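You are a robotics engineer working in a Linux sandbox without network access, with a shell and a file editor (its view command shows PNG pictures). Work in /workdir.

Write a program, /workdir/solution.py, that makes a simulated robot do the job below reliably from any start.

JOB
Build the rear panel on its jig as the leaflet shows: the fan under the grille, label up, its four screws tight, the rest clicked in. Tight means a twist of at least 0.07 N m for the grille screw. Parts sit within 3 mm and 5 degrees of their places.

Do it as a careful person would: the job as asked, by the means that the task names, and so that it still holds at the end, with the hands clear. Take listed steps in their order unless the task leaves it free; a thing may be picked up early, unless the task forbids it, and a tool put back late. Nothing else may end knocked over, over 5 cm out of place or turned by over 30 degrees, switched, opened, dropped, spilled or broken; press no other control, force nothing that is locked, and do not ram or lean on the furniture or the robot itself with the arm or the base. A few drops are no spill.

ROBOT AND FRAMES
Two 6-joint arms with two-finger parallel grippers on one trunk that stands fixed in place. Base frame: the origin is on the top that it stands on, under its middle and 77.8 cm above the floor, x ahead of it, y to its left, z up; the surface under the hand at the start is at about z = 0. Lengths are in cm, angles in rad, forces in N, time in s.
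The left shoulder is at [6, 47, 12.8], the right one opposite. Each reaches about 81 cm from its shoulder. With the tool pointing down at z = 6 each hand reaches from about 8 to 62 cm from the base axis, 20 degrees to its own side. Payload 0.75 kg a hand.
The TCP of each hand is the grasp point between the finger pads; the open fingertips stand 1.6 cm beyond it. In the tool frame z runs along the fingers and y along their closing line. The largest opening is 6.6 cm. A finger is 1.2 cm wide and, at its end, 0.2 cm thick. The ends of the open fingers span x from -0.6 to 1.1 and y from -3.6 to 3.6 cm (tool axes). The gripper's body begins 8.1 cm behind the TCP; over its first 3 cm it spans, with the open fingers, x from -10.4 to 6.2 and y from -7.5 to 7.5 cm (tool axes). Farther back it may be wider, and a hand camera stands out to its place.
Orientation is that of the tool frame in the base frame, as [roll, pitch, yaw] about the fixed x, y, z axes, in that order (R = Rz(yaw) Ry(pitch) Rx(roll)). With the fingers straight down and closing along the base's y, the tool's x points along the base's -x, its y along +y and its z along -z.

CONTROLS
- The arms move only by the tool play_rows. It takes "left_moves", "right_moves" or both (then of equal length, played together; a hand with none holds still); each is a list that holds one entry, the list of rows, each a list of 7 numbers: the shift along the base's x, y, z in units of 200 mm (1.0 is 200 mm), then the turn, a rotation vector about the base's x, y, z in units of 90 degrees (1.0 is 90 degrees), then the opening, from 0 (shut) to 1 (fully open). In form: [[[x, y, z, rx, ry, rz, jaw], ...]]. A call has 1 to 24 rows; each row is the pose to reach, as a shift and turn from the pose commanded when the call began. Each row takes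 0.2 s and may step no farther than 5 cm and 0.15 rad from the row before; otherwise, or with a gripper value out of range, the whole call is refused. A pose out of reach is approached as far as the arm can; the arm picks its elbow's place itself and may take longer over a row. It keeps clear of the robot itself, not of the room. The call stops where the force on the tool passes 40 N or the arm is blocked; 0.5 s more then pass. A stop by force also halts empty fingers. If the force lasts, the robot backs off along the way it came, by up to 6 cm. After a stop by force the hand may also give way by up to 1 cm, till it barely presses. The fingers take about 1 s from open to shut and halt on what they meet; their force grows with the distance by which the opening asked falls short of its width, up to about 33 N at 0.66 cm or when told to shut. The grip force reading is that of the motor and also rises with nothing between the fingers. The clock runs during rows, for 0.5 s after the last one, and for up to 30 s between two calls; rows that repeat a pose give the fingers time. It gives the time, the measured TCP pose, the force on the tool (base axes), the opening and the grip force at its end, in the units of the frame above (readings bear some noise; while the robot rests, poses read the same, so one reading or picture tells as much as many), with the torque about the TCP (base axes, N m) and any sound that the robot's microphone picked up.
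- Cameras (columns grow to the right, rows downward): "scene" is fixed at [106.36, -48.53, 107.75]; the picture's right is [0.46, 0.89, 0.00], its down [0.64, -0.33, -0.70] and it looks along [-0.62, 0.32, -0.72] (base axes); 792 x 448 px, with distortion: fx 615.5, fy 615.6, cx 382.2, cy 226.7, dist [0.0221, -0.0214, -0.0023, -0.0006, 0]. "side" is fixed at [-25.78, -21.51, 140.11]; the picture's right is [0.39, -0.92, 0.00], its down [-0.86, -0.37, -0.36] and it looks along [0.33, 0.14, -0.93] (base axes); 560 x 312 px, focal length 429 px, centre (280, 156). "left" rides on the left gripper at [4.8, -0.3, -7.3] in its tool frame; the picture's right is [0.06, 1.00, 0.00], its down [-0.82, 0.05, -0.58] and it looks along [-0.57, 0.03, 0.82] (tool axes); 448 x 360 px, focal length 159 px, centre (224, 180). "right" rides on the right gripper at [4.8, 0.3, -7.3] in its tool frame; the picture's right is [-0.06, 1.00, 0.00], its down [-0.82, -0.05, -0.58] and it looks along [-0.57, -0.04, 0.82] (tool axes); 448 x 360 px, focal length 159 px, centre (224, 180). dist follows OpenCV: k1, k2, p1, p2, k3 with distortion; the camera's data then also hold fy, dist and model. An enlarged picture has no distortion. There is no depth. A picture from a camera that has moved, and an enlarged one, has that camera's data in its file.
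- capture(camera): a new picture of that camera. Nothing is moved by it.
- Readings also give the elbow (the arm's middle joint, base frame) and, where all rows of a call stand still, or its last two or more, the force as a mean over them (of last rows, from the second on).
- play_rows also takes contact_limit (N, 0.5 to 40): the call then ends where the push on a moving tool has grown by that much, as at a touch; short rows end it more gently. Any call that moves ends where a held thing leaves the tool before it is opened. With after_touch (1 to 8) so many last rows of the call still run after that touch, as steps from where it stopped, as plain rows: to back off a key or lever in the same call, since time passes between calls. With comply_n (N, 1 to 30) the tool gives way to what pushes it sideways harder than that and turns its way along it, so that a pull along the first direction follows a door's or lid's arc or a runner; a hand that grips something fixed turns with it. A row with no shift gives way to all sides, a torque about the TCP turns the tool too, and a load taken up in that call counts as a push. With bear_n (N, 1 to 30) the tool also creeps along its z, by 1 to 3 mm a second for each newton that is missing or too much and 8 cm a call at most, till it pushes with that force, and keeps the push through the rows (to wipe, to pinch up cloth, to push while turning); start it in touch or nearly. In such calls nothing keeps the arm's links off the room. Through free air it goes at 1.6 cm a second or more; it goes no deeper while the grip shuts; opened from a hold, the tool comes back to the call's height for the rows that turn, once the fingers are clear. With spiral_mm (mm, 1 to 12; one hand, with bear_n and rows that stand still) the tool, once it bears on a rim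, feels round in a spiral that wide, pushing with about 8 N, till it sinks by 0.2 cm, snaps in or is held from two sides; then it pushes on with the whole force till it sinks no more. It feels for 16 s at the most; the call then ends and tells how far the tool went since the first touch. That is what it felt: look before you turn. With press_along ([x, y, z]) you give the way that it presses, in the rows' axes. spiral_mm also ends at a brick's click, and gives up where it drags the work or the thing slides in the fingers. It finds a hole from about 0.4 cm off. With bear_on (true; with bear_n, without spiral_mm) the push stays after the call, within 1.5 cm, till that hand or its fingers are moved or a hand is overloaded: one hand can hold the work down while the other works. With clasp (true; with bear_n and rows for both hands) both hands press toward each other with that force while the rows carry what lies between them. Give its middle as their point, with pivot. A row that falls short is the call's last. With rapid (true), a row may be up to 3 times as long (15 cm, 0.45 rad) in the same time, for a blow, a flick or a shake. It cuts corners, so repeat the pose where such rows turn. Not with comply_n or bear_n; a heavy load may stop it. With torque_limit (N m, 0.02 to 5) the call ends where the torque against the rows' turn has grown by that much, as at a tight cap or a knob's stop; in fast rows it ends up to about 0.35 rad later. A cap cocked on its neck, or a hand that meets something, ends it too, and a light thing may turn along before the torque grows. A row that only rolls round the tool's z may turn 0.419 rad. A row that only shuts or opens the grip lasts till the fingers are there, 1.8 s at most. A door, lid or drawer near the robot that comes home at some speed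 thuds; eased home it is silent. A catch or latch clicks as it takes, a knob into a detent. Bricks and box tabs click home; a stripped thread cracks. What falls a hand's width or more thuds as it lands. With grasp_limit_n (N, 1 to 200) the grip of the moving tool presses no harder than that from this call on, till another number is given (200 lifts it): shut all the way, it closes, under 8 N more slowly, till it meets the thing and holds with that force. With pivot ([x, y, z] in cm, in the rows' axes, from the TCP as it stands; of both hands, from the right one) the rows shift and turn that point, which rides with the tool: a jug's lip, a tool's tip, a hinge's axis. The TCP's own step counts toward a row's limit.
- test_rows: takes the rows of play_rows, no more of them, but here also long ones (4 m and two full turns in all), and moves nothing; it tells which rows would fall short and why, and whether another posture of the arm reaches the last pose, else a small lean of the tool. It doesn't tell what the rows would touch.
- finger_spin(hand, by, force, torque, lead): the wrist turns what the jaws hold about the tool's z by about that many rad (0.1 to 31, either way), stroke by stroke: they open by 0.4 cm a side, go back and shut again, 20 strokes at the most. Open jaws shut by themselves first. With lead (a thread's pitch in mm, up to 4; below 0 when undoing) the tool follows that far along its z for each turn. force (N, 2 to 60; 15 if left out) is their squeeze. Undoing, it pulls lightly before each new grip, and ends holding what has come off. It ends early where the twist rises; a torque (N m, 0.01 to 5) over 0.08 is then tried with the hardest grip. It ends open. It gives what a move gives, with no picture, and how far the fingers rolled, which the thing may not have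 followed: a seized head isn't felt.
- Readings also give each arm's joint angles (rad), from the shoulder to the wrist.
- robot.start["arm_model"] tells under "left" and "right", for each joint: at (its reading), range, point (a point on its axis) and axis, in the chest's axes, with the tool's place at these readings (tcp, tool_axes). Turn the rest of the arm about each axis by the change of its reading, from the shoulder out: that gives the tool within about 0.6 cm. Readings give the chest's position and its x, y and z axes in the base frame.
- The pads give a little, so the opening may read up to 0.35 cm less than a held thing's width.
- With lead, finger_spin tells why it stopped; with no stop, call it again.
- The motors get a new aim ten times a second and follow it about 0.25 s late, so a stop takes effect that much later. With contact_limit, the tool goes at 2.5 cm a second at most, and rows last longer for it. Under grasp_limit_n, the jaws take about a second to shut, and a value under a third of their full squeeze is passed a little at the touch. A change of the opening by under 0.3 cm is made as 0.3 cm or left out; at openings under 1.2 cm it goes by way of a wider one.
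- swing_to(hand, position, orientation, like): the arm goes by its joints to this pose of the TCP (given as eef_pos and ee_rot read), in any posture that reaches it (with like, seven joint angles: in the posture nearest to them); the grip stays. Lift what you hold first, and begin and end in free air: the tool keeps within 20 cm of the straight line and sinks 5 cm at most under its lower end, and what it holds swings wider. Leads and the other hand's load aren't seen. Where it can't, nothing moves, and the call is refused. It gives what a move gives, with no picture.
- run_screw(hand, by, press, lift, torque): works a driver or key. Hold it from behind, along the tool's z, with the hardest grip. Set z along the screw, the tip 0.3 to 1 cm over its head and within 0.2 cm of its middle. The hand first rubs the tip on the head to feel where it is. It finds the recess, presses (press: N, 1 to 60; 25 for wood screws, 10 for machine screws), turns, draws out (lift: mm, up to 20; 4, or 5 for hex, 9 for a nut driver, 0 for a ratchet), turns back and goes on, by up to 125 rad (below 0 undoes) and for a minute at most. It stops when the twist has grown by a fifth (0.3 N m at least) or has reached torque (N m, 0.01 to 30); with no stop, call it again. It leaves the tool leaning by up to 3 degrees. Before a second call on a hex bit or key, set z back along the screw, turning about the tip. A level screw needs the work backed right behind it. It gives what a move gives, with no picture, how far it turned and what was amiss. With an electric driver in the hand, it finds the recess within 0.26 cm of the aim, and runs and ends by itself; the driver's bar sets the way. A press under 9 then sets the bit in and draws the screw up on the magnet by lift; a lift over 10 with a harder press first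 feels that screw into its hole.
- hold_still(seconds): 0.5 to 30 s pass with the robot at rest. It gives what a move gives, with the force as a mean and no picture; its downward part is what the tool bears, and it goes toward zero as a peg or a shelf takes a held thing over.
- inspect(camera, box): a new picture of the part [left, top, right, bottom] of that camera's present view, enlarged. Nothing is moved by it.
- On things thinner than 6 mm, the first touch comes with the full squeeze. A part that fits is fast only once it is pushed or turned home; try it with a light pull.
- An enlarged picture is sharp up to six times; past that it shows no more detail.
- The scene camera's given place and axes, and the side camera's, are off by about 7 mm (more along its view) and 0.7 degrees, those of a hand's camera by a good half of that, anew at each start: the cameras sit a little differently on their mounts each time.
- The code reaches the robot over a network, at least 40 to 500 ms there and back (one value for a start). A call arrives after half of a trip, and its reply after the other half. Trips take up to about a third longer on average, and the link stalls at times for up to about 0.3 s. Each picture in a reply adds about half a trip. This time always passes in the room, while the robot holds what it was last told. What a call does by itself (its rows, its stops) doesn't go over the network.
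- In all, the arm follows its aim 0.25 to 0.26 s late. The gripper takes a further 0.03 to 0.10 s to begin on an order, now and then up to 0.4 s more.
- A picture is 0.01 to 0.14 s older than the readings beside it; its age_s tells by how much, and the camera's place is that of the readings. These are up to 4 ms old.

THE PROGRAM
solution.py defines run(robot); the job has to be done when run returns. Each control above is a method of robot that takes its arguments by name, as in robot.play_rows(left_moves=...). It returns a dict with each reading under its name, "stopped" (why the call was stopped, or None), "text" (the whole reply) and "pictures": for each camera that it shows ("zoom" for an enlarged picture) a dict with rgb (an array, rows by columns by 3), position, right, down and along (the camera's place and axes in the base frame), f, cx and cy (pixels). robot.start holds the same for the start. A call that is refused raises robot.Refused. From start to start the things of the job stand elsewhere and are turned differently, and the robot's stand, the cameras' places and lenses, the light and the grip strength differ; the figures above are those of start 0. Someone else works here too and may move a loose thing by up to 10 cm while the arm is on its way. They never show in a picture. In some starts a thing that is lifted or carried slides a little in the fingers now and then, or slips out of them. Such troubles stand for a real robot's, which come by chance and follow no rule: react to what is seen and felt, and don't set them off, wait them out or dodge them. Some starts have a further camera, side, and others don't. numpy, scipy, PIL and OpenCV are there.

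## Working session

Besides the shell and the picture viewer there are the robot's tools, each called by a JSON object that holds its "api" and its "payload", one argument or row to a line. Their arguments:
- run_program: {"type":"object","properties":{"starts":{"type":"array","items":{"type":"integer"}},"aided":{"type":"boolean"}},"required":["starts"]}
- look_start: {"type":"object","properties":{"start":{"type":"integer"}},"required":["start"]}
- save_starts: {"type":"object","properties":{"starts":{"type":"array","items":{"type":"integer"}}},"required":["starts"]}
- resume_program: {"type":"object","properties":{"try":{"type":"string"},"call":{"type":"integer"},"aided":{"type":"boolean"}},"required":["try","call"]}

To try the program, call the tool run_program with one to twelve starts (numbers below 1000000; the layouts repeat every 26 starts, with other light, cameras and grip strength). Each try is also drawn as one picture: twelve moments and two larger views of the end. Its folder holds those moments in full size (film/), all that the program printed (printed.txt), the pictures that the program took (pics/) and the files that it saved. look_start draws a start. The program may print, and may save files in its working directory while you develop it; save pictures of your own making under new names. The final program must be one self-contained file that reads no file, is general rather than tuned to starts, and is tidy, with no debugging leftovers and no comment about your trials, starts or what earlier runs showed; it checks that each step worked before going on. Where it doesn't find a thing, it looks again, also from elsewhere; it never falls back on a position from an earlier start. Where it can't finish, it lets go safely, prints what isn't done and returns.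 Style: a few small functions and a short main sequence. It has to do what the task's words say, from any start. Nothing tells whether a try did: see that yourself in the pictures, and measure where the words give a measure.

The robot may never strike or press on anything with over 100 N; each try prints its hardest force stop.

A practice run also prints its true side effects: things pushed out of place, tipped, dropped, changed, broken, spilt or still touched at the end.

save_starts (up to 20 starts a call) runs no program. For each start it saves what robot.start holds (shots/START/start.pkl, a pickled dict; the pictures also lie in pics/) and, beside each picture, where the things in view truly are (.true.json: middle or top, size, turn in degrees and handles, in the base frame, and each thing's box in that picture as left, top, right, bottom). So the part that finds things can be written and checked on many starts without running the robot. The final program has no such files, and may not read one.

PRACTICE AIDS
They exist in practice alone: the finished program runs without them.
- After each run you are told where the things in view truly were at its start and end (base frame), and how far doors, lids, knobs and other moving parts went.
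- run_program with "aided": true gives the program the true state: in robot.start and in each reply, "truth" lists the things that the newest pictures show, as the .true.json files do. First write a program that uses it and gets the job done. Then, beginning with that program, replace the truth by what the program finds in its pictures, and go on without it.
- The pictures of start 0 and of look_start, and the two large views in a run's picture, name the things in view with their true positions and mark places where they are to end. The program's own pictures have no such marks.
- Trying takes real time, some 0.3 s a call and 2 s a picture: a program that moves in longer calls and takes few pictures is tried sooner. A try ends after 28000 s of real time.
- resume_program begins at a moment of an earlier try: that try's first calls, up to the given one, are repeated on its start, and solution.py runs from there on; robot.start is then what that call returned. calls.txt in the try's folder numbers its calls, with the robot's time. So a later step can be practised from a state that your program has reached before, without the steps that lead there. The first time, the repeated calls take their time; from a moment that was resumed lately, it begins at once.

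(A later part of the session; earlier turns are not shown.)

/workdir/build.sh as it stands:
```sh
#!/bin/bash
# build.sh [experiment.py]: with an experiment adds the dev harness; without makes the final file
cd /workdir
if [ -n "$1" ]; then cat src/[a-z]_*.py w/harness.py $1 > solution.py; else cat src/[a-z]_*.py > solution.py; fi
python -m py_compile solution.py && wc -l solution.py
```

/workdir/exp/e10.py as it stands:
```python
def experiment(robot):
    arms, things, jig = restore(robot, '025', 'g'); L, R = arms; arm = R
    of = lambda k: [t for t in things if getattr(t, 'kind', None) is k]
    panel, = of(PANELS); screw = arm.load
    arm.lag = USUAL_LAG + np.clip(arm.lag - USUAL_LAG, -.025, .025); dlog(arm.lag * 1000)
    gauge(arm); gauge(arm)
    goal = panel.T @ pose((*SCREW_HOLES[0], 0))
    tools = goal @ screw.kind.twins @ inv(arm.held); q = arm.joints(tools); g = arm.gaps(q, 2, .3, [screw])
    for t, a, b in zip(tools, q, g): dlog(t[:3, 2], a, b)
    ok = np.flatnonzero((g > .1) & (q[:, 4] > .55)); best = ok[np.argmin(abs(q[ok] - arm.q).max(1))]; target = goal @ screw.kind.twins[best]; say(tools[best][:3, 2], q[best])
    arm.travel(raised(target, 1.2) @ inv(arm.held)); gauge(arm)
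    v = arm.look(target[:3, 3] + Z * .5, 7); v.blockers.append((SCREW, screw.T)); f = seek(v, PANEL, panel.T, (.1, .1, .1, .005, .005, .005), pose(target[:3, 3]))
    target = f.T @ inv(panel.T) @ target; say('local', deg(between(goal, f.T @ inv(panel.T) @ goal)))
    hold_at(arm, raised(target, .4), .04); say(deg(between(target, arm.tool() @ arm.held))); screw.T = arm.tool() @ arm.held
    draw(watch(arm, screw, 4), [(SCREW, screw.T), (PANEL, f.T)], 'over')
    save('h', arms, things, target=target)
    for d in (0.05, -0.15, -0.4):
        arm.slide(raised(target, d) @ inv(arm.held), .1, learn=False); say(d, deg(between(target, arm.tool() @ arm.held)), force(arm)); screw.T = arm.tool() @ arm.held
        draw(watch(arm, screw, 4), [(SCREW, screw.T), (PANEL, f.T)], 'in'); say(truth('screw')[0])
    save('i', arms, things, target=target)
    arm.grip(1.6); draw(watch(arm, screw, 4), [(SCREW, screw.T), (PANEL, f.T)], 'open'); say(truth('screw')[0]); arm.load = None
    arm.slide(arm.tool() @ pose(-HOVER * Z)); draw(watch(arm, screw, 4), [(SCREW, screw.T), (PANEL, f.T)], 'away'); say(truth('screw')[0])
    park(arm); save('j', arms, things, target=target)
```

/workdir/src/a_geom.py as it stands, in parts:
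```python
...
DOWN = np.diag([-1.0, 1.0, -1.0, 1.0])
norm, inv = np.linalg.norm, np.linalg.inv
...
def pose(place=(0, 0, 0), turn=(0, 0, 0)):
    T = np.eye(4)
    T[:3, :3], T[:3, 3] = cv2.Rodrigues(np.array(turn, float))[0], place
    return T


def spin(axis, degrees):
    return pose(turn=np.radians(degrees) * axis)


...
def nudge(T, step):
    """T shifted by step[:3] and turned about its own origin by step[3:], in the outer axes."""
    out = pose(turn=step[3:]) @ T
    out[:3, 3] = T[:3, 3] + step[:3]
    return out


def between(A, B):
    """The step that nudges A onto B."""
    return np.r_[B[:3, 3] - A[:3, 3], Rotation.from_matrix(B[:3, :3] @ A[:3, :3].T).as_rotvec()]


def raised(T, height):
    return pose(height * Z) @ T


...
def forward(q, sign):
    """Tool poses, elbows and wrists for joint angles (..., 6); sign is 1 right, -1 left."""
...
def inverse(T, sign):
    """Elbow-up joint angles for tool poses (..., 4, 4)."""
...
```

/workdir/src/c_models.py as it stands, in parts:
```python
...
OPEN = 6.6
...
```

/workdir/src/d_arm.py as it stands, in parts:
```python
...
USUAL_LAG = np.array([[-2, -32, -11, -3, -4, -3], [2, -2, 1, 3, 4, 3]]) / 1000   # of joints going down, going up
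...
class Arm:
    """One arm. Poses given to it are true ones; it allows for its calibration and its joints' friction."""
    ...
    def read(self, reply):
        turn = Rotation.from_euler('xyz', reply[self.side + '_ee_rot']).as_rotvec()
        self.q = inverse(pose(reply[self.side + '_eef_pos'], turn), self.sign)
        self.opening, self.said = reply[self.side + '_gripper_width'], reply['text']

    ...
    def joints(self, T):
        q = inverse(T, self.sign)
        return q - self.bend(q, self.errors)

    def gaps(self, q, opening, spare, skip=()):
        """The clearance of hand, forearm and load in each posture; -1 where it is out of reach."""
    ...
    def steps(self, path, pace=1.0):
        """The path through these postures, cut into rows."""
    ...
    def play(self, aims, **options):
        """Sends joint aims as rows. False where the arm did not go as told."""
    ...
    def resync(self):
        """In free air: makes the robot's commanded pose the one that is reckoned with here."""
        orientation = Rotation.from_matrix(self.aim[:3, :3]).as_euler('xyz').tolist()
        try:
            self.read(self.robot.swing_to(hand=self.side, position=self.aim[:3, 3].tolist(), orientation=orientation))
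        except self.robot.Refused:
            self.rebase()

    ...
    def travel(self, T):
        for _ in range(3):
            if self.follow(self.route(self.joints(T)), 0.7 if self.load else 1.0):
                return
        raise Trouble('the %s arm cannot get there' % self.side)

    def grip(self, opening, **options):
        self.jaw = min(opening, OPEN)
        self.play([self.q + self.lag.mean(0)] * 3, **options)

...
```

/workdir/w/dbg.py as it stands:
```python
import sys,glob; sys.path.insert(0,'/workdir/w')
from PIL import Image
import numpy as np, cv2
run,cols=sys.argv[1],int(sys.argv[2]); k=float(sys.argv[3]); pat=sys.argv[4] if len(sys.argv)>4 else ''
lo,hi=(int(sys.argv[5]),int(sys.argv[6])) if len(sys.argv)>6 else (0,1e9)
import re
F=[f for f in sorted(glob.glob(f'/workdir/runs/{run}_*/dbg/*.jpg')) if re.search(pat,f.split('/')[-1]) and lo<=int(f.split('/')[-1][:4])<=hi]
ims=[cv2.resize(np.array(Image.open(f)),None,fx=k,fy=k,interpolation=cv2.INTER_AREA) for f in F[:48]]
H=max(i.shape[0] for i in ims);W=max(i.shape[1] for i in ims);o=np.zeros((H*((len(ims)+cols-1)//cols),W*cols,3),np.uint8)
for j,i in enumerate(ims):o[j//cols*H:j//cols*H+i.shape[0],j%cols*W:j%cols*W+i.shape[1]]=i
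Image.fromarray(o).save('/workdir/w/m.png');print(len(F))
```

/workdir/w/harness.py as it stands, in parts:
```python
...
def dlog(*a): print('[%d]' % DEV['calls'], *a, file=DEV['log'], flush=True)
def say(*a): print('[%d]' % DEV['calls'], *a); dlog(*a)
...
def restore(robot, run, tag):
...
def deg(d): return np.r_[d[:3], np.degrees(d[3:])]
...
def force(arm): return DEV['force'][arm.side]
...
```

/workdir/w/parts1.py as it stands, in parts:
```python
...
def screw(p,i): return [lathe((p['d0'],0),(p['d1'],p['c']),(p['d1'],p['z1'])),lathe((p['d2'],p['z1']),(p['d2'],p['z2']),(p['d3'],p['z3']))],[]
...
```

View /workdir/w/m.png

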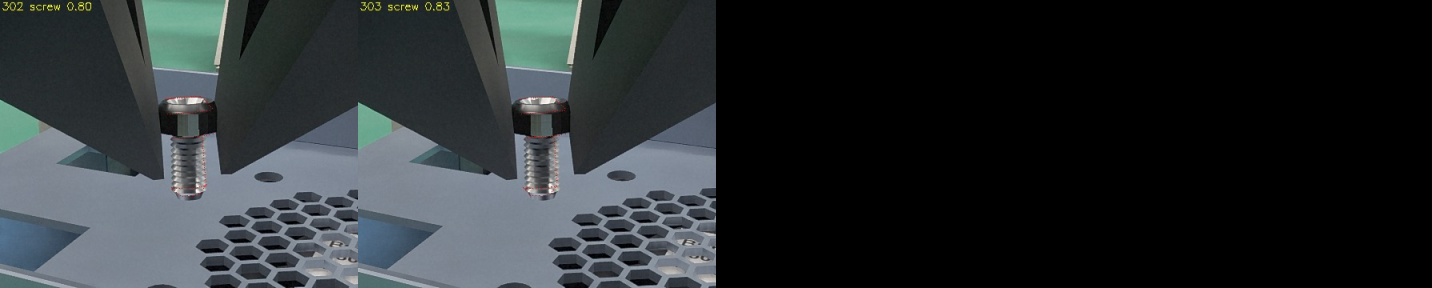

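```bash
cd /workdir; python - <<'EOF'
s=open('exp/e10.py').read()
s=s.replace("""    tools = goal @ screw.kind.twins @ inv(arm.held); q = arm.joints(tools); g = arm.gaps(q, 2, .3, [screw])""","""    dlog(arm.held)
    tools = goal @ screw.kind.twins @ inv(arm.held); q = arm.joints(tools); g = arm.gaps(q, 1.3, .3, [screw])""")
s=s.replace("ok = np.flatnonzero((g > .1) & (q[:, 4] > .55)); best = ok[np.argmin(abs(q[ok] - arm.q).max(1))];","best = np.argmax(g - (q[:, 4] < .55) * 5);")
s=s.replace("arm.grip(1.6)","arm.grip(1.4)")
open('exp/e10.py','w').write(s)
EOF
./build.sh exp/e10.py
```

```text
1048 solution.py
```

{"api": "resume_program", "payload": {
  "try": "025_start0",
  "call": 301,
  "aided": true
}}

```text
start 0: the program ran to its end; ended at 580 s after 21 calls; force stops 0; side effects: none; picture: runs/027_start0/film.png
truly, at the start (base frame, cm): exhaust fan middle [15.1, -4.4, 1.3], turned -85.0 degrees; rear panel middle [40.4, 1.8, 0.8], turned -90.0 degrees; grille screw middle [32.8, -8.6, 0.7], turned 41.0 degrees; grille screw middle [26.7, -5.8, 1.4], turned -34.0 degrees; grille screw middle [36.3, -19.0, 0.4], turned 0.0 degrees; power inlet middle [33.5, 45.3, 1.3], turned 176.0 degrees; snap-in rocker middle [25.5, 34.8, 0.8], turned -49.0 degrees; port blank middle [33.0, 25.5, 0.9], turned -155.0 degrees; grommet middle [22.8, -46.9, 0.7], turned 113.0 degrees; grommet middle [14.6, -30.0, 0.7], turned 161.0 degrees; slot blank middle [49.0, 23.5, 0.9], turned -67.0 degrees; slot blank middle [40.6, 37.5, 0.9], turned 177.0 degrees; slot blank middle [21.9, 27.4, 0.9], turned -115.0 degrees; slot blank middle [17.6, 15.4, 0.9], turned -177.0 degrees; cross screwdriver middle [34.5, -28.6, 10.1], turned -90.0 degrees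; rear panel leaflet middle [59.3, -2.6, 13.3], turned -89.0 degrees
truly, at the end (base frame, cm): exhaust fan middle [25.8, 6.0, 2.3], turned -90.0 degrees; rear panel middle [25.8, -2.0, 4.3], turned -90.0 degrees; grille screw middle [32.8, -8.6, 0.7], turned 41.0 degrees; grille screw middle [24.8, 8.0, 4.0], turned 9.0 degrees; grille screw middle [36.3, -19.0, 0.4], turned -42.0 degrees; power inlet middle [33.5, 45.3, 1.3], turned 176.0 degrees; snap-in rocker middle [25.5, 34.8, 0.8], turned -49.0 degrees; port blank middle [33.0, 25.5, 0.9], turned -155.0 degrees; grommet middle [22.8, -46.9, 0.7], turned 113.0 degrees; grommet middle [14.6, -30.0, 0.7], turned 161.0 degrees; slot blank middle [49.0, 23.5, 0.9], turned -67.0 degrees; slot blank middle [40.6, 37.5, 0.9], turned 177.0 degrees; slot blank middle [21.9, 27.4, 0.9], turned -115.0 degrees; slot blank middle [17.6, 15.4, 0.9], turned -177.0 degrees; electric cross screwdriver middle [34.4, -37.3, 15.9], turned -90.0 degrees; way bar (green end pushed in: it drives in; red: o middle [33.9, -37.3, 10.8], slid to 0.5 (shut -0.5, open 0.5)
truly, parts that move: exhaust fan rotor turns from 0 (shut) to 360 (open) degrees: -0 at the start, -0 to -0 on the way, -0 at the end; way bar (green end pushed in: it drives in; red: o slides from -5 (shut) to 5 (open) mm: 5 at the start, 5 to 5 on the way, 5 at the end
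[303] [-0.75  0.41 -0.52] [ 0.93  1.03  0.77  1.02  1.6  -1.85]
[308] local [ 0.22 -0.19  0.03 -0.03 -0.6   0.05]
[309] [ 0.51  0.43  1.13  0.3   2.55 -2.64]
checkpoint h 310
[311] 0.05 [ 0.41  0.13  0.64  0.62  2.27 -1.87] [3.1, 2.9, 0.4]
[312] ([24.3, 8.3, 4.8], -15.0, 14)
[313] -0.15 [ 0.5   0.29  0.84  0.95  1.99 -2.  ] [-0.6, -2.9, 0.5]
[314] ([24.4, 8.5, 5.1], -15.0, 14)
[315] -0.4 [ 0.45  0.11  0.25  0.56  2.41 -2.29] [3.8, 2.0, 3.0]
[316] ([24.3, 8.3, 4.5], -15.0, 14)
checkpoint i 316
[318] ([24.8, 8.0, 4.0], 9.0, 75)
[320] ([24.8, 8.0, 4.0], 9.0, 75)
checkpoint j 322
real 17 s, 322 calls
```

```bash
cd /workdir; python w/dbg.py 027 4 .8; cut -c1-200 runs/027_start0/dev.txt | grep -v play_rows | tail -n +5
```

```text
10
[303] [[-0.53 -0.01 -0.85  0.7 ]
 [-0.02  1.    0.01  0.1 ]
 [ 0.85  0.02 -0.53  2.42]
 [ 0.    0.    0.    1.  ]]
[303] [ 0.02 -0.85 -0.53] [ 1.33  1.32  0.2  -0.39  2.61  2.64] -1.0
[303] [ 0.31 -0.79 -0.53] [ 1.41  1.32  0.2  -0.69  2.46  2.26] -1.0
[303] [ 0.56 -0.63 -0.53] [ 1.48  1.32  0.2  -0.87  2.26  1.99] -1.0
[303] [ 0.75 -0.4  -0.53] [ 1.54  1.32  0.2  -0.96  2.03  1.78] -1.0
[303] [ 0.84 -0.12 -0.53] [ 1.57  1.04  0.76 -0.98  1.61  1.84] -2.0847973012580185
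[303] [ 0.83  0.17 -0.53] [ 1.57  0.76  1.29 -1.12  1.2   1.91] -1.924744307817985
[303] [ 0.72  0.45 -0.53] [ 1.51  0.59  1.63 -1.37  0.83  1.97] -0.3443314403366591
[303] [ 0.53  0.67 -0.53] [ 1.4   0.48  1.84 -1.83  0.48  2.17] -0.34434803586851626
[303] [ 0.27  0.81 -0.53] [ 1.25  0.45  1.91 -3.11  0.26  3.12] -1.0
[303] [-0.03  0.85 -0.53] [ 1.09  0.48  1.84  1.89  0.47 -2.18] -0.3114153925316492
[303] [-0.31  0.79 -0.52] [ 0.98  0.59  1.63  1.42  0.82 -1.98] -0.08781878323996528
[303] [-0.57  0.64 -0.52] [ 0.93  0.77  1.3   1.16  1.19 -1.92] -1.4877996995760931
[303] [-0.75  0.41 -0.52] [ 0.93  1.03  0.77  1.02  1.6  -1.85] -0.06323305282523206
[303] [-0.84  0.13 -0.52] [ 0.96  1.32  0.2   1.    2.02 -1.79] -1.0
[303] [-0.83 -0.17 -0.52] [ 1.01  1.32  0.2   0.91  2.25 -1.99] -1.0
[303] [-0.73 -0.44 -0.53] [ 1.08  1.32  0.2   0.74  2.45 -2.26] -1.0
[303] [-0.53 -0.66 -0.53] [ 1.16  1.33  0.2   0.45  2.6  -2.63] -1.0
[303] [-0.27 -0.81 -0.53] [ 1.25  1.33  0.2   0.03  2.66 -3.13] -1.0
[303] [-0.75  0.41 -0.52] [ 0.93  1.03  0.77  1.02  1.6  -1.85]
[306]    follow want [-524, 441, -653, 1815, 704, -3206] miss [15, -1, -6, -53, 20, -27] aim-q [7, 15, 13, -37, -9, -24] tip miss [-0.68 -0.48 -0.68]
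[307] fit screw share 0.81 moved [ 0.01  0.03 -0.03 -2.61 -2.01 -0.45] at [24.69  9.25  5.44]
[308] fit panel share 0.77 moved [ 0.23 -0.18  0.06 -0.03 -0.6   0.05] at [26.73 -2.11  3.58]
[308] local [ 0.22 -0.19  0.03 -0.03 -0.6   0.05]
[309]    follow want [0, 11, 25, -12, 20, -98] miss [12, -2, 1, -46, 10, -31] aim-q [4, 14, 18, -36, -3, -36] tip miss [-0.53 -0.4  -0.71]
[309] [ 0.51  0.43  1.13  0.3   2.55 -2.64]
[311]    follow want [11, -2, 13, -45, 6, -40] miss [13, 3, -12, -42, 5, -10] aim-q [9, 4, 5, -38, -4, -21] tip miss [-0.43 -0.11 -0.57]
[311] 0.05 [ 0.41  0.13  0.64  0.62  2.27 -1.87] [3.1, 2.9, 0.4]
[312] ([24.3, 8.3, 4.8], -15.0, 14)
[313]    follow want [12, 1, -2, -40, 3, -19] miss [13, 7, -5, -42, 6, -14] aim-q [8, 8, -2, -39, -3, -26] tip miss [-0.51 -0.26 -0.97]
[313] -0.15 [ 0.5   0.29  0.84  0.95  1.99 -2.  ] [-0.6, -2.9, 0.5]
[314] ([24.4, 8.5, 5.1], -15.0, 14)
[315]    follow want [11, 4, 10, -42, 1, -25] miss [14, 9, -24, -45, 11, -10] aim-q [10, 24, -8, -41, -4, -21] tip miss [-0.47 -0.08 -0.63]
[315] -0.4 [ 0.45  0.11  0.25  0.56  2.41 -2.29] [3.8, 2.0, 3.0]
[316] ([24.3, 8.3, 4.5], -15.0, 14)
[318] ([24.8, 8.0, 4.0], 9.0, 75)
[319]    follow want [-46, 4, -50, -11, 61, 22] miss [16, 4, -15, -40, 17, -27] aim-q [4, 19, -12, -37, 8, -23] tip miss [-0.81 -0.13 -0.51]
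[320] ([24.8, 8.0, 4.0], 9.0, 75)
[322]    follow want [-833, -1508, 1103, -1157, 149, 1787] miss [-45, -10, 67, 32, -27, -32] aim-q [-47, 7, 82, 29, -45, -45] tip miss [-0.58 -0.34 -1.75]
```

View /workdir/w/m.png

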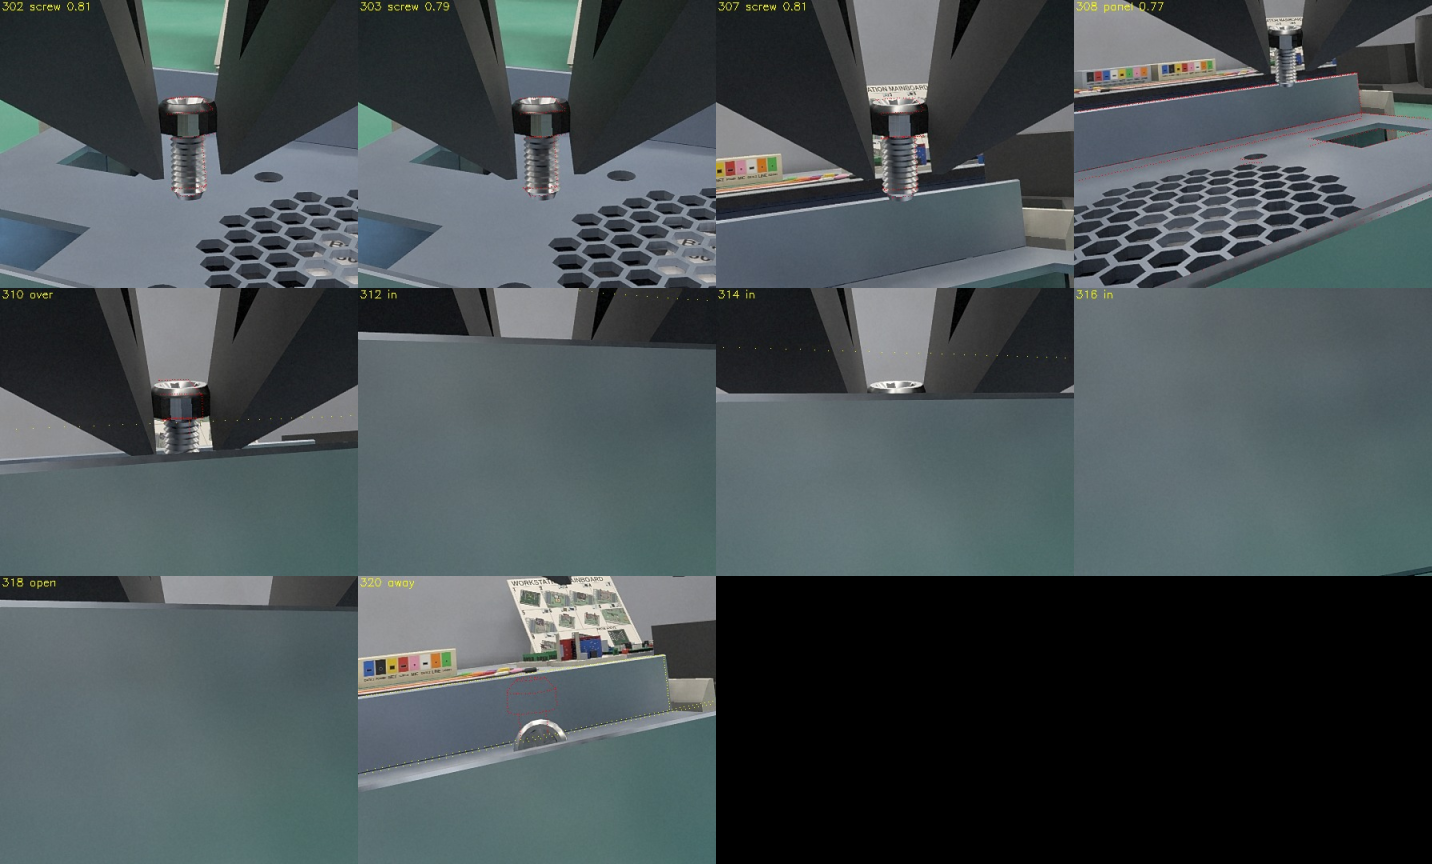

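```bash
cd /workdir; python - <<'EOF'
exec(open('/workdir/w/sv.py').read())
for r,t in [('015','a'),('019','b'),('019','c'),('022','d0'),('022','d'),('023','e'),('025','g'),('027','h'),('027','j')]:
    st=pickle.load(open(glob.glob(f'/workdir/runs/{r}_*/ck_{t}.pkl')[0],'rb'))
    for a in st['arms'][1:]:
        print(r,t,st['call'],a['side'],(a['lag']*1000).round().astype(int).tolist(), 'aim-q',((inverse(a['aim'],a['sign'])-a['q'])*1000).round().astype(int), a['q'])
EOF
grep RES runs/018_start0/dev.txt | cut -c1-170 | head -40; grep -h -E "short|reach|itself" runs/019_start0/dev.txt runs/022_start0/dev.txt runs/023_start0/dev.txt runs/025_start0/dev.txt runs/027_start0/dev.txt | cut -c1-300
```

```text
015 a 172 right [[0, -30, -2, -5, -5, -1], [4, -8, 8, 3, 5, 4]] aim-q [  1 -28  10   1  -5   3] [-0.01 -0.46  1.83  0.01  1.79 -0.02]
019 b 201 right [[-2, -32, -11, -3, -4, -3], [2, -2, 1, 3, 4, 3]] aim-q [  1 -28  10   1  -5   3] [-0.01 -0.46  1.83  0.01  1.79 -0.02]
019 c 223 right [[0, -33, -10, 0, -8, -3], [3, 1, 3, 3, 2, 2]] aim-q [  0 -19   2   2  -8   6] [-0.01 -0.47  1.84  0.02  1.79 -0.02]
022 d0 246 right [[-1, -51, -6, -1, -11, -2], [3, -7, 15, 2, -1, 1]] aim-q [  1  -8  29   2 -11   2] [ 0.94  0.85  0.62  0.01  1.67 -0.66]
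022 d 248 right [[-3, -44, -4, 5, -15, -4], [0, -3, 17, 6, -4, -2]] aim-q [ -1 -23  24  13 -23  -4] [ 1.25  0.43  1.39 -0.02  1.31 -0.32]
023 e 269 right [[-12, -28, 13, 14, -27, -7], [-4, 31, 28, 21, -17, -5]] aim-q [-45 -26  83  32 -45 -30] [ 0.03 -0.46  1.77 -0.    1.82  0.02]
025 g 301 right [[-12, -12, 4, 17, -29, 2], [-4, 16, 19, 22, -18, 10]] aim-q [-11   5  54  11 -79  25] [ 1.45  0.58  1.41 -0.79  0.91  1.38]
027 h 310 right [[-12, -12, 3, 3, -20, -11], [-4, 15, 17, 15, -9, 3]] aim-q [  3   9  28 -35  -4 -39] [ 0.9   1.04  0.76  1.1   1.61 -1.86]
027 j 322 right [[-10, -14, 1, 3, -25, -20], [-9, 12, 21, 17, -7, -8]] aim-q [-47   7  82  29 -45 -45] [ 0.04 -0.44  1.77 -0.02  1.82  0.02]
[175] RES A cmd [0. 0. 0. 0. 0. 0.] is [-0.9  3.3 -5.2 17.7  8.  -0.4] q [-1  8  7  0  5 -2] [-3 11  5  0  5 -2]
[176] RES A cmd [0. 0. 0. 0. 0. 0.] is [-0.9  3.2 -5.3 17.7  8.  -0.4] q [-1  8  7  0  5 -1] [-1 11  4  0  5 -2]
[177] RES A cmd [0. 0. 0. 0. 0. 0.] is [-0.9  3.1 -5.3 17.7  8.  -0.4] q [-1  8  6  0  5 -1] [-1 11  4  0  5 -2]
[178] RES A cmd [0. 0. 0. 0. 0. 0.] is [-0.9  3.  -5.4 17.7  8.  -0.4] q [-1  9  6  0  5 -1] [-1 11  4  0  5 -2]
[179] RES A cmd [0. 0. 0. 0. 0. 0.] is [-0.9  2.9 -5.5 17.7  8.  -0.4] q [-1  9  6  0  5 -1] [-1 11  4  0  3 -2]
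[180] RES A cmd [0. 0. 0. 0. 0. 0.] is [-1.   2.8 -5.6 17.7  8.  -0.4] q [-1  9  6  0  4 -1] [-1 11  4  0  3 -2]
[181] RES B cmd [ 0.   0.  -0.4  0.   0.   0. ] is [-0.9  2.5 -5.6 17.7  8.  -0.4] q [-1 10  4  0  5 -1] [-1 11  4  0  3 -2]
[182] RES B cmd [ 0.   0.  -0.8  0.   0.   0. ] is [-0.9  2.5 -5.7 17.7  8.  -0.4] q [-1 11  4  0  5 -1] [-1 13  4  0  3 -2]
[183] RES B cmd [ 0.   0.  -1.2  0.   0.   0. ] is [-0.9  2.4 -5.8 17.7  8.  -1.4] q [ 0 11  4  0  5 -2] [-1 13  4  0  3 -2]
[184] RES B cmd [ 0.   0.  -1.6  0.   0.   0. ] is [-0.8  2.1 -6.  15.7  7.9 -1.3] q [-1 11  5  1  2 -2] [-1 13  4  0  1 -2]
[185] RES B cmd [ 0.  0. -2.  0.  0.  0.] is [-0.8  2.3 -6.1 15.7  7.9 -1.3] q [-1 11  6  1  1 -2] [-1 13  4  0  1 -2]
[186] RES B cmd [ 0.   0.  -2.4  0.   0.   0. ] is [-0.8  2.3 -6.2 15.7  7.9 -1.3] q [-1 11  6  1  1 -2] [-1 13  4  0  0 -2]
[187] RES B cmd [ 0.   0.  -2.8  0.   0.   0. ] is [-0.4  1.6 -6.3 11.8  5.8 -1.2] q [-1 10  6  0 -4 -2] [-1 13  5  0 -4 -2]
[188] RES B cmd [ 0.   0.  -3.2  0.   0.   0. ] is [-0.4  1.7 -6.5 11.8  5.8 -1.2] q [-1 10  7  0 -4 -2] [-1 13  5  0 -4 -2]
[189] RES B cmd [ 0.   0.  -3.6  0.   0.   0. ] is [-0.5  1.7 -6.8 13.8  5.9 -1.3] q [ 0 12  6 -1 -3 -2] [-1 14  5  0 -4 -2]
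[190] RES B cmd [ 0.  0. -4.  0.  0.  0.] is [-0.5  1.3 -7.3 12.8  5.8  0.8] q [ 0 13  6  0 -5  0] [-1 14  5  0 -6 -2]
[191] RES C cmd [ 0.  0. -4.  0.  0.  0.] is [-0.2  0.8 -7.2  9.9  3.7 -0.2] q [ 0 12  7 -1 -8  0] [-1 14  5  0 -7 -2]
[192] RES C cmd [ 0.  0. -4.  0.  0.  0.] is [-1.   2.  -8.  13.8  5.9  0.7] q [ 0 12 11  0 -7  1] [ 1 14  9  0 -7  0]
[193] RES C cmd [ 0.  0. -4.  0.  0.  0.] is [-0.6  1.3 -7.5 11.8  5.8 -0.2] q [ 0 12  8  0 -7 -1] [ 1 14  7  0 -7  0]
[194] RES C cmd [ 0.  0. -4.  0.  0.  0.] is [-0.7  1.2 -6.8 11.8  5.8 -0.2] q [ 0 12  6  0 -5  0] [ 1 14  4  0 -6  0]
[195] RES C cmd [ 0.  0. -4.  0.  0.  0.] is [-0.9  1.6 -7.3 13.8  5.9 -0.3] q [ 0 12  7  0 -5  0] [ 1 14  5  0 -6  0]
[196] RES C cmd [ 0.  0. -4.  0.  0.  0.] is [-1.   1.7 -8.3 13.8  5.9 -0.3] q [ 1 13 10  0 -8  0] [ 1 14  9  0 -7  0]
[197] RES C cmd [ 0.  0. -4.  0.  0.  0.] is [-0.9  1.2 -7.2 12.8  4.8 -0.2] q [ 1 12  7 -1 -5  1] [ 1 14  5  0 -6  0]
[198] RES C cmd [ 0.  0. -4.  0.  0.  0.] is [-1.1  1.4 -7.5 11.8  5.8  0.8] q [ 1 11  9  0 -7  1] [ 1 14  5  0 -6  0]
[199] RES D cmd [ 0.  0. -4.  0.  0.  1.] is [-0.7  1.4 -8.  13.8  5.9  0.7] q [ 0 14  7  0 -6  1] [ 1 16  7  0 -6  0]
[200] RES D cmd [ 0.  0. -4.  0.  0.  2.] is [-0.8  1.5 -8.2 13.8  5.9  0.7] q [ 0 14  8  0 -7  1] [ 1 16  7  0 -7  0]
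[201] RES D cmd [ 0.  0. -4.  0.  0.  3.] is [-0.8  1.7 -8.5 13.8  5.9  0.7] q [ 0 13 10  0 -8  1] [ 1 16  7  0 -7  0]
[202] RES D cmd [ 0.  0. -4.  0.  0.  4.] is [-0.9  2.  -8.5 15.8  6.   0.7] q [ 0 14 10 -1 -6  1] [ 1 16  9  0 -7  0]
[203] RES D cmd [ 0.  0. -4.  0.  0.  5.] is [-0.9  2.  -8.6 15.8  6.   0.7] q [ 0 14 10 -1 -7  1] [ 1 16  9  0 -7  0]
[204] RES D cmd [ 0.  0. -4.  0.  0.  6.] is [-0.9  1.9 -8.7 15.8  6.   0.7] q [ 1 14  9 -1 -7  2] [ 1 16  9  0 -7  0]
[205] RES D cmd [ 0.  0. -4.  0.  0.  7.] is [-0.9  1.8 -8.7 15.8  6.   5.7] q [ 1 14  9 -1 -7  7] [ 1 16  7  0 -7  4]
[206] RES D cmd [ 0.  0. -4.  0.  0.  8.] is [-0.8  1.7 -8.7 15.8  6.   5.7] q [ 0 15  8 -1 -6  6] [ 1 16  7  0 -7  4]
[207] RES E cmd [ 0.  0. -4.  0.  0.  8.] is [-0.7  1.7 -8.8 15.8  6.   5.7] q [ 0 15  8 -1 -7  6] [ 1 18  7  0 -7  5]
[208] RES E cmd [ 0.  0. -4.  0.  0.  8.] is [-0.5  1.7 -8.9 15.8  6.   5.7] q [ 0 15  8 -1 -7  6] [-1 18  5  0 -7  5]
[209] RES E cmd [ 0.  0. -4.  0.  0.  8.] is [-0.4  1.7 -9.3 15.7  8.   5.7] q [-1 16  8  1 -7  4] [-1 20  5  0 -6  5]
[210] RES E cmd [ 0.  0. -4.  0.  0.  8.] is [-0.4  1.7 -9.5 16.7  8.1  6.6] q [-1 17  8  0 -6  5] [-1 20  5  0 -6  5]
```

```bash
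cd /workdir; cut -c1-190 runs/022_start0/dev.txt | tail -n +7;  cut -c1-190 runs/023_start0/dev.txt
```

```text
[229] play_rows right {'right_moves': 23} t 425.8 [38.97, -1.26, 4.68] F [1.9, 3.7, 4.0] w 1.27 0.0  
[230] fit panel share 0.85 moved [-0.   -0.04 -0.09  0.34 -0.28  0.26] at [44.18 -1.19 -0.09]
[231] play_rows right {'right_moves': 3} t 428.1 [38.79, -1.75, 2.63] F [13.1, 18.2, -0.9] w 1.27 0.0  
[232] play_rows right {'right_moves': 3} t 429.5 [38.61, -1.83, 2.98] F [1.7, 2.4, -4.2] w 1.27 0.1  
[233] play_rows right {'right_moves': 3} t 431.0 [38.81, -1.59, 3.54] F [7.5, 10.2, -1.7] w 1.27 0.0  
[234] play_rows right {'right_moves': 3} t 432.5 [38.85, -1.63, 3.8] F [-6.9, -7.6, -3.4] w 1.27 0.1  
[235] play_rows right {'right_moves': 5} t 434.3 [38.81, -1.76, 2.05] F [-0.1, 1.3, 3.9] w 1.27 0.1  
[235] down [-0.11 -0.11 -0.01 -0.04 -0.05 -0.14]
[236] play_rows right {'right_moves': 3} t 435.8 [38.85, -1.67, 1.92] F [7.6, 9.7, 2.2] w 1.25 0.1  
[237] play_rows right {'right_moves': 3} t 437.2 [38.87, -1.68, 1.93] F [-1.0, -0.2, -1.7] w 1.27 0.1  
[238] play_rows right {'right_moves': 3} t 438.7 [38.86, -1.72, 1.99] F [-0.7, -0.5, -2.3] w 1.27 0.0  
[239] play_rows right {'right_moves': 3} t 440.2 [38.88, -1.71, 2.03] F [-3.1, -3.2, -3.2] w 1.27 0.1  
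[240] play_rows right {'right_moves': 3} t 441.7 [38.87, -1.67, 2.05] F [7.5, 11.0, 0.8] w 0.11 32.7  
[241] play_rows right {'right_moves': 4} t 443.3 [38.72, -1.87, 4.24] F [-0.3, 0.5, -7.7] w 0.11 33.0  
[242] fit panel share 0.78 moved [-0.11  0.   -0.01 -0.16  0.65  0.2 ] at [44.01 -1.41  2.06]
[242] held [-0.03  0.08  0.05 -1.1   0.45 -0.34] 0.11 [([43.3, -1.5, 3.0], -89.0, 1)]
[243] hold_still right {'seconds': 2} t 447.0 [38.76, -1.79, 4.53] F [1.2, 1.7, -7.7] w 0.11 33.1  
[244] fit panel share 0.84 moved [-0.02  0.01  0.03 -0.17  0.28 -0.02] at [44.03 -1.3   2.35]
[244] [1.2, 1.7, -7.7] [0.14, 0.0, 0.01] [-0.03  0.1   0.01 -1.39  0.61 -0.32] [([43.3, -1.4, 3.2], -89.0, 1)]
[245] play_rows right {'right_moves': 5} t 449.6 [39.05, -1.42, 11.0] F [-1.0, -1.5, -3.5] w 0.11 32.7  
[246] fit panel share 0.85 moved [ 0.   -0.    0.   -0.12  0.31 -0.11] at [44.36 -0.9   8.89]
[246] [-0.03  0.09  0.01 -1.7   0.72 -0.21] [([43.6, -1.0, 9.8], -89.0, 1)]
[247] play_rows right {'right_moves': 10} t 453.3 [21.47, -2.27, 10.06] F [5.2, 11.9, -2.3] w 0.11 32.8  
[248] fit panel share 0.84 moved [-0.02  0.01  0.01 -0.11  0.22  0.01] at [26.64 -1.71  8.22]
[248] held [-0.04  0.11  0.   -1.92  0.83 -0.22] [([25.9, -1.8, 9.0], -90.0, 3)]
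[249] play_rows right {'right_moves': 3} t 455.3 [21.38, -2.46, 8.65] F [1.3, 1.5, 0.7] w 0.11 32.5  
[250] play_rows right {'right_moves': 3} t 456.7 [21.38, -2.24, 8.49] F [-4.2, -10.2, -3.4] w 0.11 32.7  
[251] play_rows right {'right_moves': 3} t 458.2 [21.44, -2.23, 8.09] F [-1.5, -4.5, -1.1] w 0.11 33.4  
[252] play_rows right {'right_moves': 3} t 459.6 [21.59, -2.29, 8.0] F [0.0, -1.3, 0.2] w 0.11 33.5  
[253] play_rows right {'right_moves': 3} t 461.1 [21.4, -2.38, 7.32] F [-1.3, -5.5, -1.1] w 0.11 32.9  
[254] play_rows right {'right_moves': 3} t 462.6 [21.41, -2.38, 7.18] F [-3.1, -8.7, -2.4] w 0.11 33.6  
[255] play_rows right {'right_moves': 3} t 464.1 [21.47, -2.37, 7.11] F [-2.4, -5.9, -1.7] w 0.11 33.0  
[256] play_rows right {'right_moves': 3} t 465.5 [21.46, -2.33, 7.06] F [1.2, 5.3, -4.5] w 0.11 32.6  
[257] fit panel share 0.85 moved [-0.01  0.01  0.01 -0.02 -0.    0.1 ] at [26.56 -1.83  5.15]
[258] play_rows right {'right_moves': 3} t 467.8 [21.46, -2.35, 7.07] F [-1.3, -1.7, -0.2] w 0.11 33.0  
[259] play_rows right {'right_moves': 3} t 469.3 [21.43, -2.34, 7.04] F [0.5, -0.8, 0.4] w 0.11 32.9  
[260] play_rows right {'right_moves': 3} t 470.8 [21.44, -2.37, 6.86] F [-1.8, -4.1, -1.0] w 0.11 33.3  
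[260] [-0.02 -0.02  1.44 -0.04 -0.26  0.02] [([25.9, -2.0, 5.7], -90.0, 1)]
[261] play_rows right {'right_moves': 5} t 472.6 [21.38, -2.43, 5.66] F [-0.7, 1.0, 4.0] w 0.11 33.7  
[261] down [-0.09 -0.04  0.24  0.24 -0.25  0.34]
[262] play_rows right {'right_moves': 4} t 474.3 [21.37, -2.41, 5.63] F [0.2, 4.0, -1.4] w 0.11 33.5  
[262] 0.3 [-0.1  -0.03  0.2   0.25 -0.25  0.23] [0.2, 4.0, -1.4]
[263] play_rows right {'right_moves': 4} t 475.9 [21.34, -2.39, 5.59] F [-0.4, 1.7, 1.3] w 0.11 33.0  
[263] 0.6 [-0.13 -0.02  0.18  0.37 -0.35  0.12] [-0.4, 1.7, 1.3]
[264] play_rows right {'right_moves': 3} t 477.4 [21.45, -2.48, 5.62] F [0.3, 0.1, -5.0] w 1.22 0.0  
[265] play_rows right {'right_moves': 4} t 479.1 [21.47, -2.19, 9.92] F [0.0, -0.2, -5.5] w 1.22 0.1  
[266] fit panel share 0.80 moved [ 0.09 -0.02 -0.19 -0.16  0.46  0.04] at [26.47 -1.89  3.48]
[266] panel [-0.03 -0.04 -0.02  0.21  0.11  0.15] [([25.8, -2.0, 4.3], -90.0, 0)]
[267] play_rows right {'right_moves': 6} t 481.9 [26.66, -2.24, 20.54] F [-7.3, -15.8, -6.7] w 1.22 0.1  
[268] fit panel share 0.87 moved [ 0.03 -0.03  0.04 -0.09  0.13 -0.28] at [26.5  -1.92  3.52]
[268] panel [ 0.   -0.06  0.02  0.11  0.23 -0.13] [([25.8, -2.0, 4.3], -90.0, 0)]
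[269] play_rows right {'right_moves': 19} t 487.4 [27.41, -46.33, 29.91] F [7.1, 0.9, 6.1] w 6.55 0.1  
[269] [33.48 -8.45  1.4 ] [ 0.  0. -1.]
[269] [13.12 -7.28  0.45] [-0.   -0.97  0.26]
[269] [ 36.3  -18.85   0.22] [0.97 0.   0.26]
[269] [ 10.1  -14.19   0.22] [-0.89 -0.38  0.26]
```

```bash
cd /workdir; cat > exp/e11.py <<'EOF'
def experiment(robot):
    arms, things, jig = restore(robot, '023', 'e'); L, R = arms; arm = R; rng = np.random.default_rng(0)
    arm.lag = USUAL_LAG; arm.resync()
    P = pose((18, -18, 12)) @ DOWN; arm.travel(P); arm.resync(); A0 = arm.aim.copy()
    def goto(T, pace=1., **k):
        a, b = inverse(arm.aim, 1), inverse(T, 1); arm.play(arm.steps([a, b, b], pace), **k)
    def probe(tag):
        goto(nudge(A0, np.r_[2, 2, 3, .1, .1, .1])); goto(A0); d = between(A0, forward(arm.q, 1)[0]); say(tag, deg(d))
        arm.aim = A0; arm.resync()
    probe('base'); probe('base')
    for k in range(25): goto(nudge(A0, rng.normal(size=6) * np.repeat([.2, .01], 3)))
    probe('small')
    S = pose((38.8, -1.7, 14)) @ DOWN; goto(S)
    for k in range(10): goto(nudge(S, rng.normal(size=6) * np.repeat([.3, .01], 3)))
    probe('stretched')
    for k in range(3): arm.jaw = 0; arm.play([inverse(arm.aim, 1)] * 3); arm.jaw = OPEN; arm.play([inverse(arm.aim, 1)] * 3)
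    probe('grip')
    for a, b in ((90, 30), (-90, 30), (150, 0), (-120, -20)): goto(raised(A0, 6) @ spin(Z, a) @ spin(Y, b))
    probe('turns')
    arm.jaw = 0; goto(pose((18, -18, 3)) @ DOWN)
    for z in (2, 1.5, 1, 1, 1, 3): goto(pose((18, -18, z)) @ DOWN, .3); dlog(force(arm))
    probe('press'); goto(pose((18, -18, 3)) @ DOWN)
    for z in (2, 1.5, 1): goto(pose((18, -18, z)) @ DOWN, .3)
    arm.jaw = 2; arm.play([inverse(arm.aim, 1)] * 3); goto(pose((18, -18, 4)) @ DOWN)
    probe('press open')
    robot.hold_still(seconds=3); robot.hold_still(seconds=3); probe('hold')
    for k in range(4): goto(pose((28, -47, 28)) @ DOWN); goto(A0)
    probe('far')
EOF
./build.sh exp/e11.py
```

```text
1052 solution.py
```

{"api": "resume_program", "payload": {
  "try": "023_start0",
  "call": 269,
  "aided": true
}}

```text
start 0: the program ran to its end; ended at 675 s after 103 calls; force stops 0; side effects: none; picture: runs/028_start0/film.png
truly, at the start (base frame, cm): exhaust fan middle [15.1, -4.4, 1.3], turned -85.0 degrees; rear panel middle [40.4, 1.8, 0.8], turned -90.0 degrees; grille screw middle [32.8, -8.6, 0.7], turned 41.0 degrees; grille screw middle [26.7, -5.8, 1.4], turned -34.0 degrees; grille screw middle [36.3, -19.0, 0.4], turned 0.0 degrees; power inlet middle [33.5, 45.3, 1.3], turned 176.0 degrees; snap-in rocker middle [25.5, 34.8, 0.8], turned -49.0 degrees; port blank middle [33.0, 25.5, 0.9], turned -155.0 degrees; grommet middle [22.8, -46.9, 0.7], turned 113.0 degrees; grommet middle [14.6, -30.0, 0.7], turned 161.0 degrees; slot blank middle [49.0, 23.5, 0.9], turned -67.0 degrees; slot blank middle [40.6, 37.5, 0.9], turned 177.0 degrees; slot blank middle [21.9, 27.4, 0.9], turned -115.0 degrees; slot blank middle [17.6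, 15.4, 0.9], turned -177.0 degrees; cross screwdriver middle [34.5, -28.6, 10.1], turned -90.0 degrees; rear panel leaflet middle [59.3, -2.6, 13.3], turned -89.0 degrees
truly, at the end (base frame, cm): exhaust fan middle [25.8, 6.0, 2.3], turned -90.0 degrees; rear panel middle [25.8, -2.0, 4.3], turned -90.0 degrees; grille screw middle [12.6, -8.2, 0.4], turned -49.0 degrees; grille screw middle [36.3, -19.0, 0.4], turned -42.0 degrees; grille screw middle [8.8, -14.6, 0.4], turned -157.0 degrees; power inlet middle [33.5, 45.3, 1.3], turned 176.0 degrees; snap-in rocker middle [25.5, 34.8, 0.8], turned -49.0 degrees; port blank middle [33.0, 25.5, 0.9], turned -155.0 degrees; grommet middle [22.8, -46.9, 0.7], turned 113.0 degrees; grommet middle [14.6, -30.0, 0.7], turned 161.0 degrees; slot blank middle [49.0, 23.5, 0.9], turned -67.0 degrees; slot blank middle [40.6, 37.5, 0.9], turned 177.0 degrees; slot blank middle [21.9, 27.4, 0.9], turned -115.0 degrees; slot blank middle [17.6, 15.4, 0.9], turned -177.0 degrees; cross screwdriver middle [34.5, -28.6, 10.1], turned -90.0 degrees; way bar (green end pushed in: it drives in; red: o middle [33.9, -37.3, 10.8], slid to 0.5 (shut -0.5, open 0.5)
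truly, parts that move: exhaust fan rotor turns from 0 (shut) to 360 (open) degrees: -0 at the start, -0 to -0 on the way, -0 at the end; way bar (green end pushed in: it drives in; red: o slides from -5 (shut) to 5 (open) mm: 5 at the start, 5 to 5 on the way, 5 at the end
[274] base [ 0.07 -0.13 -0.82 -1.48  0.88  0.14]
[277] base [ 0.12 -0.06 -0.89 -1.53  0.71  0.26]
[305] small [ 0.14  0.03 -0.43 -1.02  0.82  0.36]
[319] stretched [ 0.1  -0.03 -0.87 -1.65  0.71  0.02]
[328] grip [-0.04 -0.17 -0.91 -1.42  1.    0.14]
[336] turns [-0.02  0.01 -0.74 -1.25  0.71  0.13]
[346] press [-0.   -0.08 -0.98 -1.76  0.88  0.03]
[355] press open [-0.03  0.03 -0.91 -1.82  0.77  0.08]
[360] hold [ 0.05 -0.09 -0.99 -1.53  0.77  0.09]
[371] far [-0.02  0.04 -0.87 -1.65  0.71  0.08]
real 39 s, 372 calls
```

```bash
cd /workdir; cat >> w/harness.py <<'EOF'
_rebase = Arm.rebase
def _rebase2(s): dlog('REBASE', deg(between(s.aim, forward(s.q, s.sign)[0])), [t for t in s.said.split('\n') if not t.startswith(('left_', 'right_', 'chest', 'time', 'pictures'))]); _rebase(s)
Arm.rebase = _rebase2
EOF
cat > exp/e11.py <<'EOF'
def experiment(robot):
    arms, things, jig = restore(robot, '022', 'd'); L, R = arms; arm = R; rng = np.random.default_rng(0)
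    def goto(T, pace=1., **k):
        a, b = inverse(arm.aim, 1), inverse(T, 1); arm.play(arm.steps([a, b, b], pace), **k)
    A0 = raised(arm.aim, 2)
    def probe(tag):
        goto(nudge(A0, np.r_[2, 2, 3, .03, .03, .03])); goto(A0); d = between(A0, forward(arm.q, 1)[0]); say(tag, deg(d))
        arm.aim = A0; arm.resync(); dlog(arm.said)
    probe('inherited'); probe('base'); probe('base')
    for k in range(12): goto(nudge(A0, rng.normal(size=6) * np.repeat([.2, .01], 3)))
    probe('small')
    for k in range(12): goto(nudge(A0, np.r_[0, 0, -.15 * k, 0, 0, 0])); dlog(deg(between(arm.aim, forward(arm.q, 1)[0])))
    probe('down')
    for k in range(12): goto(nudge(A0, np.r_[0, 0, .15 * k, 0, 0, 0])); dlog(deg(between(arm.aim, forward(arm.q, 1)[0])))
    probe('up')
    for k in range(12): goto(A0)
    probe('still')
EOF
./build.sh exp/e11.py
```

```text
1044 solution.py
```

{"api": "resume_program", "payload": {
  "try": "022_start0",
  "call": 248,
  "aided": true
}}

```text
start 0: the program ran to its end; ended at 542 s after 69 calls; force stops 0; side effects: rp panel is still touched; picture: runs/029_start0/film.png
truly, at the start (base frame, cm): exhaust fan middle [15.1, -4.4, 1.3], turned -85.0 degrees; rear panel middle [40.4, 1.8, 0.8], turned -90.0 degrees; grille screw middle [32.8, -8.6, 0.7], turned 41.0 degrees; grille screw middle [26.7, -5.8, 1.4], turned -34.0 degrees; grille screw middle [36.3, -19.0, 0.4], turned 0.0 degrees; power inlet middle [33.5, 45.3, 1.3], turned 176.0 degrees; snap-in rocker middle [25.5, 34.8, 0.8], turned -49.0 degrees; port blank middle [33.0, 25.5, 0.9], turned -155.0 degrees; grommet middle [22.8, -46.9, 0.7], turned 113.0 degrees; grommet middle [14.6, -30.0, 0.7], turned 161.0 degrees; slot blank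 middle [49.0, 23.5, 0.9], turned -67.0 degrees; slot blank middle [40.6, 37.5, 0.9], turned 177.0 degrees; slot blank middle [21.9, 27.4, 0.9], turned -115.0 degrees; slot blank middle [17.6, 15.4, 0.9], turned -177.0 degrees; cross screwdriver middle [34.5, -28.6, 10.1], turned -90.0 degrees; rear panel leaflet middle [59.3, -2.6, 13.3], turned -89.0 degrees
truly, at the end (base frame, cm): exhaust fan middle [25.8, 6.0, 2.3], turned -90.0 degrees; rear panel middle [25.7, -2.2, 8.5], turned -90.0 degrees; grille screw middle [12.6, -8.2, 0.4], turned -49.0 degrees; grille screw middle [36.3, -19.0, 0.4], turned -42.0 degrees; power inlet middle [33.5, 45.3, 1.3], turned 176.0 degrees; snap-in rocker middle [25.5, 34.8, 0.8], turned -49.0 degrees; port blank middle [33.0, 25.5, 0.9], turned -155.0 degrees; grommet middle [22.8, -46.9, 0.7], turned 113.0 degrees; grommet middle [14.6, -30.0, 0.7], turned 161.0 degrees; slot blank middle [49.0, 23.5, 0.9], turned -67.0 degrees; slot blank middle [40.6, 37.5, 0.9], turned 177.0 degrees; slot blank middle [21.9, 27.4, 0.9], turned -115.0 degrees; slot blank middle [17.6, 15.4, 0.9], turned -177.0 degrees; exhaust fan rotor middle [25.8, 6.0, 2.2], turned to -0.0 degrees (shut 0.0, open 360.0); cross screwdriver middle [34.5, -28.6, 10.1], turned -90.0 degrees; rear panel leaflet middle [59.3, -2.6, 13.3], turned -89.0 degrees
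truly, parts that move: exhaust fan rotor turns from 0 (shut) to 360 (open) degrees: -0 at the start, -0 to -0 on the way, -0 at the end; way bar (green end pushed in: it drives in; red: o slides from -5 (shut) to 5 (open) mm: 5 at the start, 5 to 5 on the way, 5 at the end
[250] inherited [ 0.14  0.23 -0.19 -1.06 -0.33  0.24]
[253] base [ 0.   -0.28 -2.59 -3.12  1.4  -0.1 ]
[256] base [-0.21 -0.17 -2.65 -3.24  1.51  0.3 ]
[271] small [ 0.   -0.23 -2.75 -3.24  1.39  0.25]
[286] down [ 0.02 -0.2  -2.59 -3.35  1.16 -0.1 ]
[301] up [-0.08 -0.19 -2.57 -3.07  1.22  0.02]
[316] still [ 0.09 -0.26 -2.7  -3.24  1.29  0.02]
real 30 s, 317 calls
```

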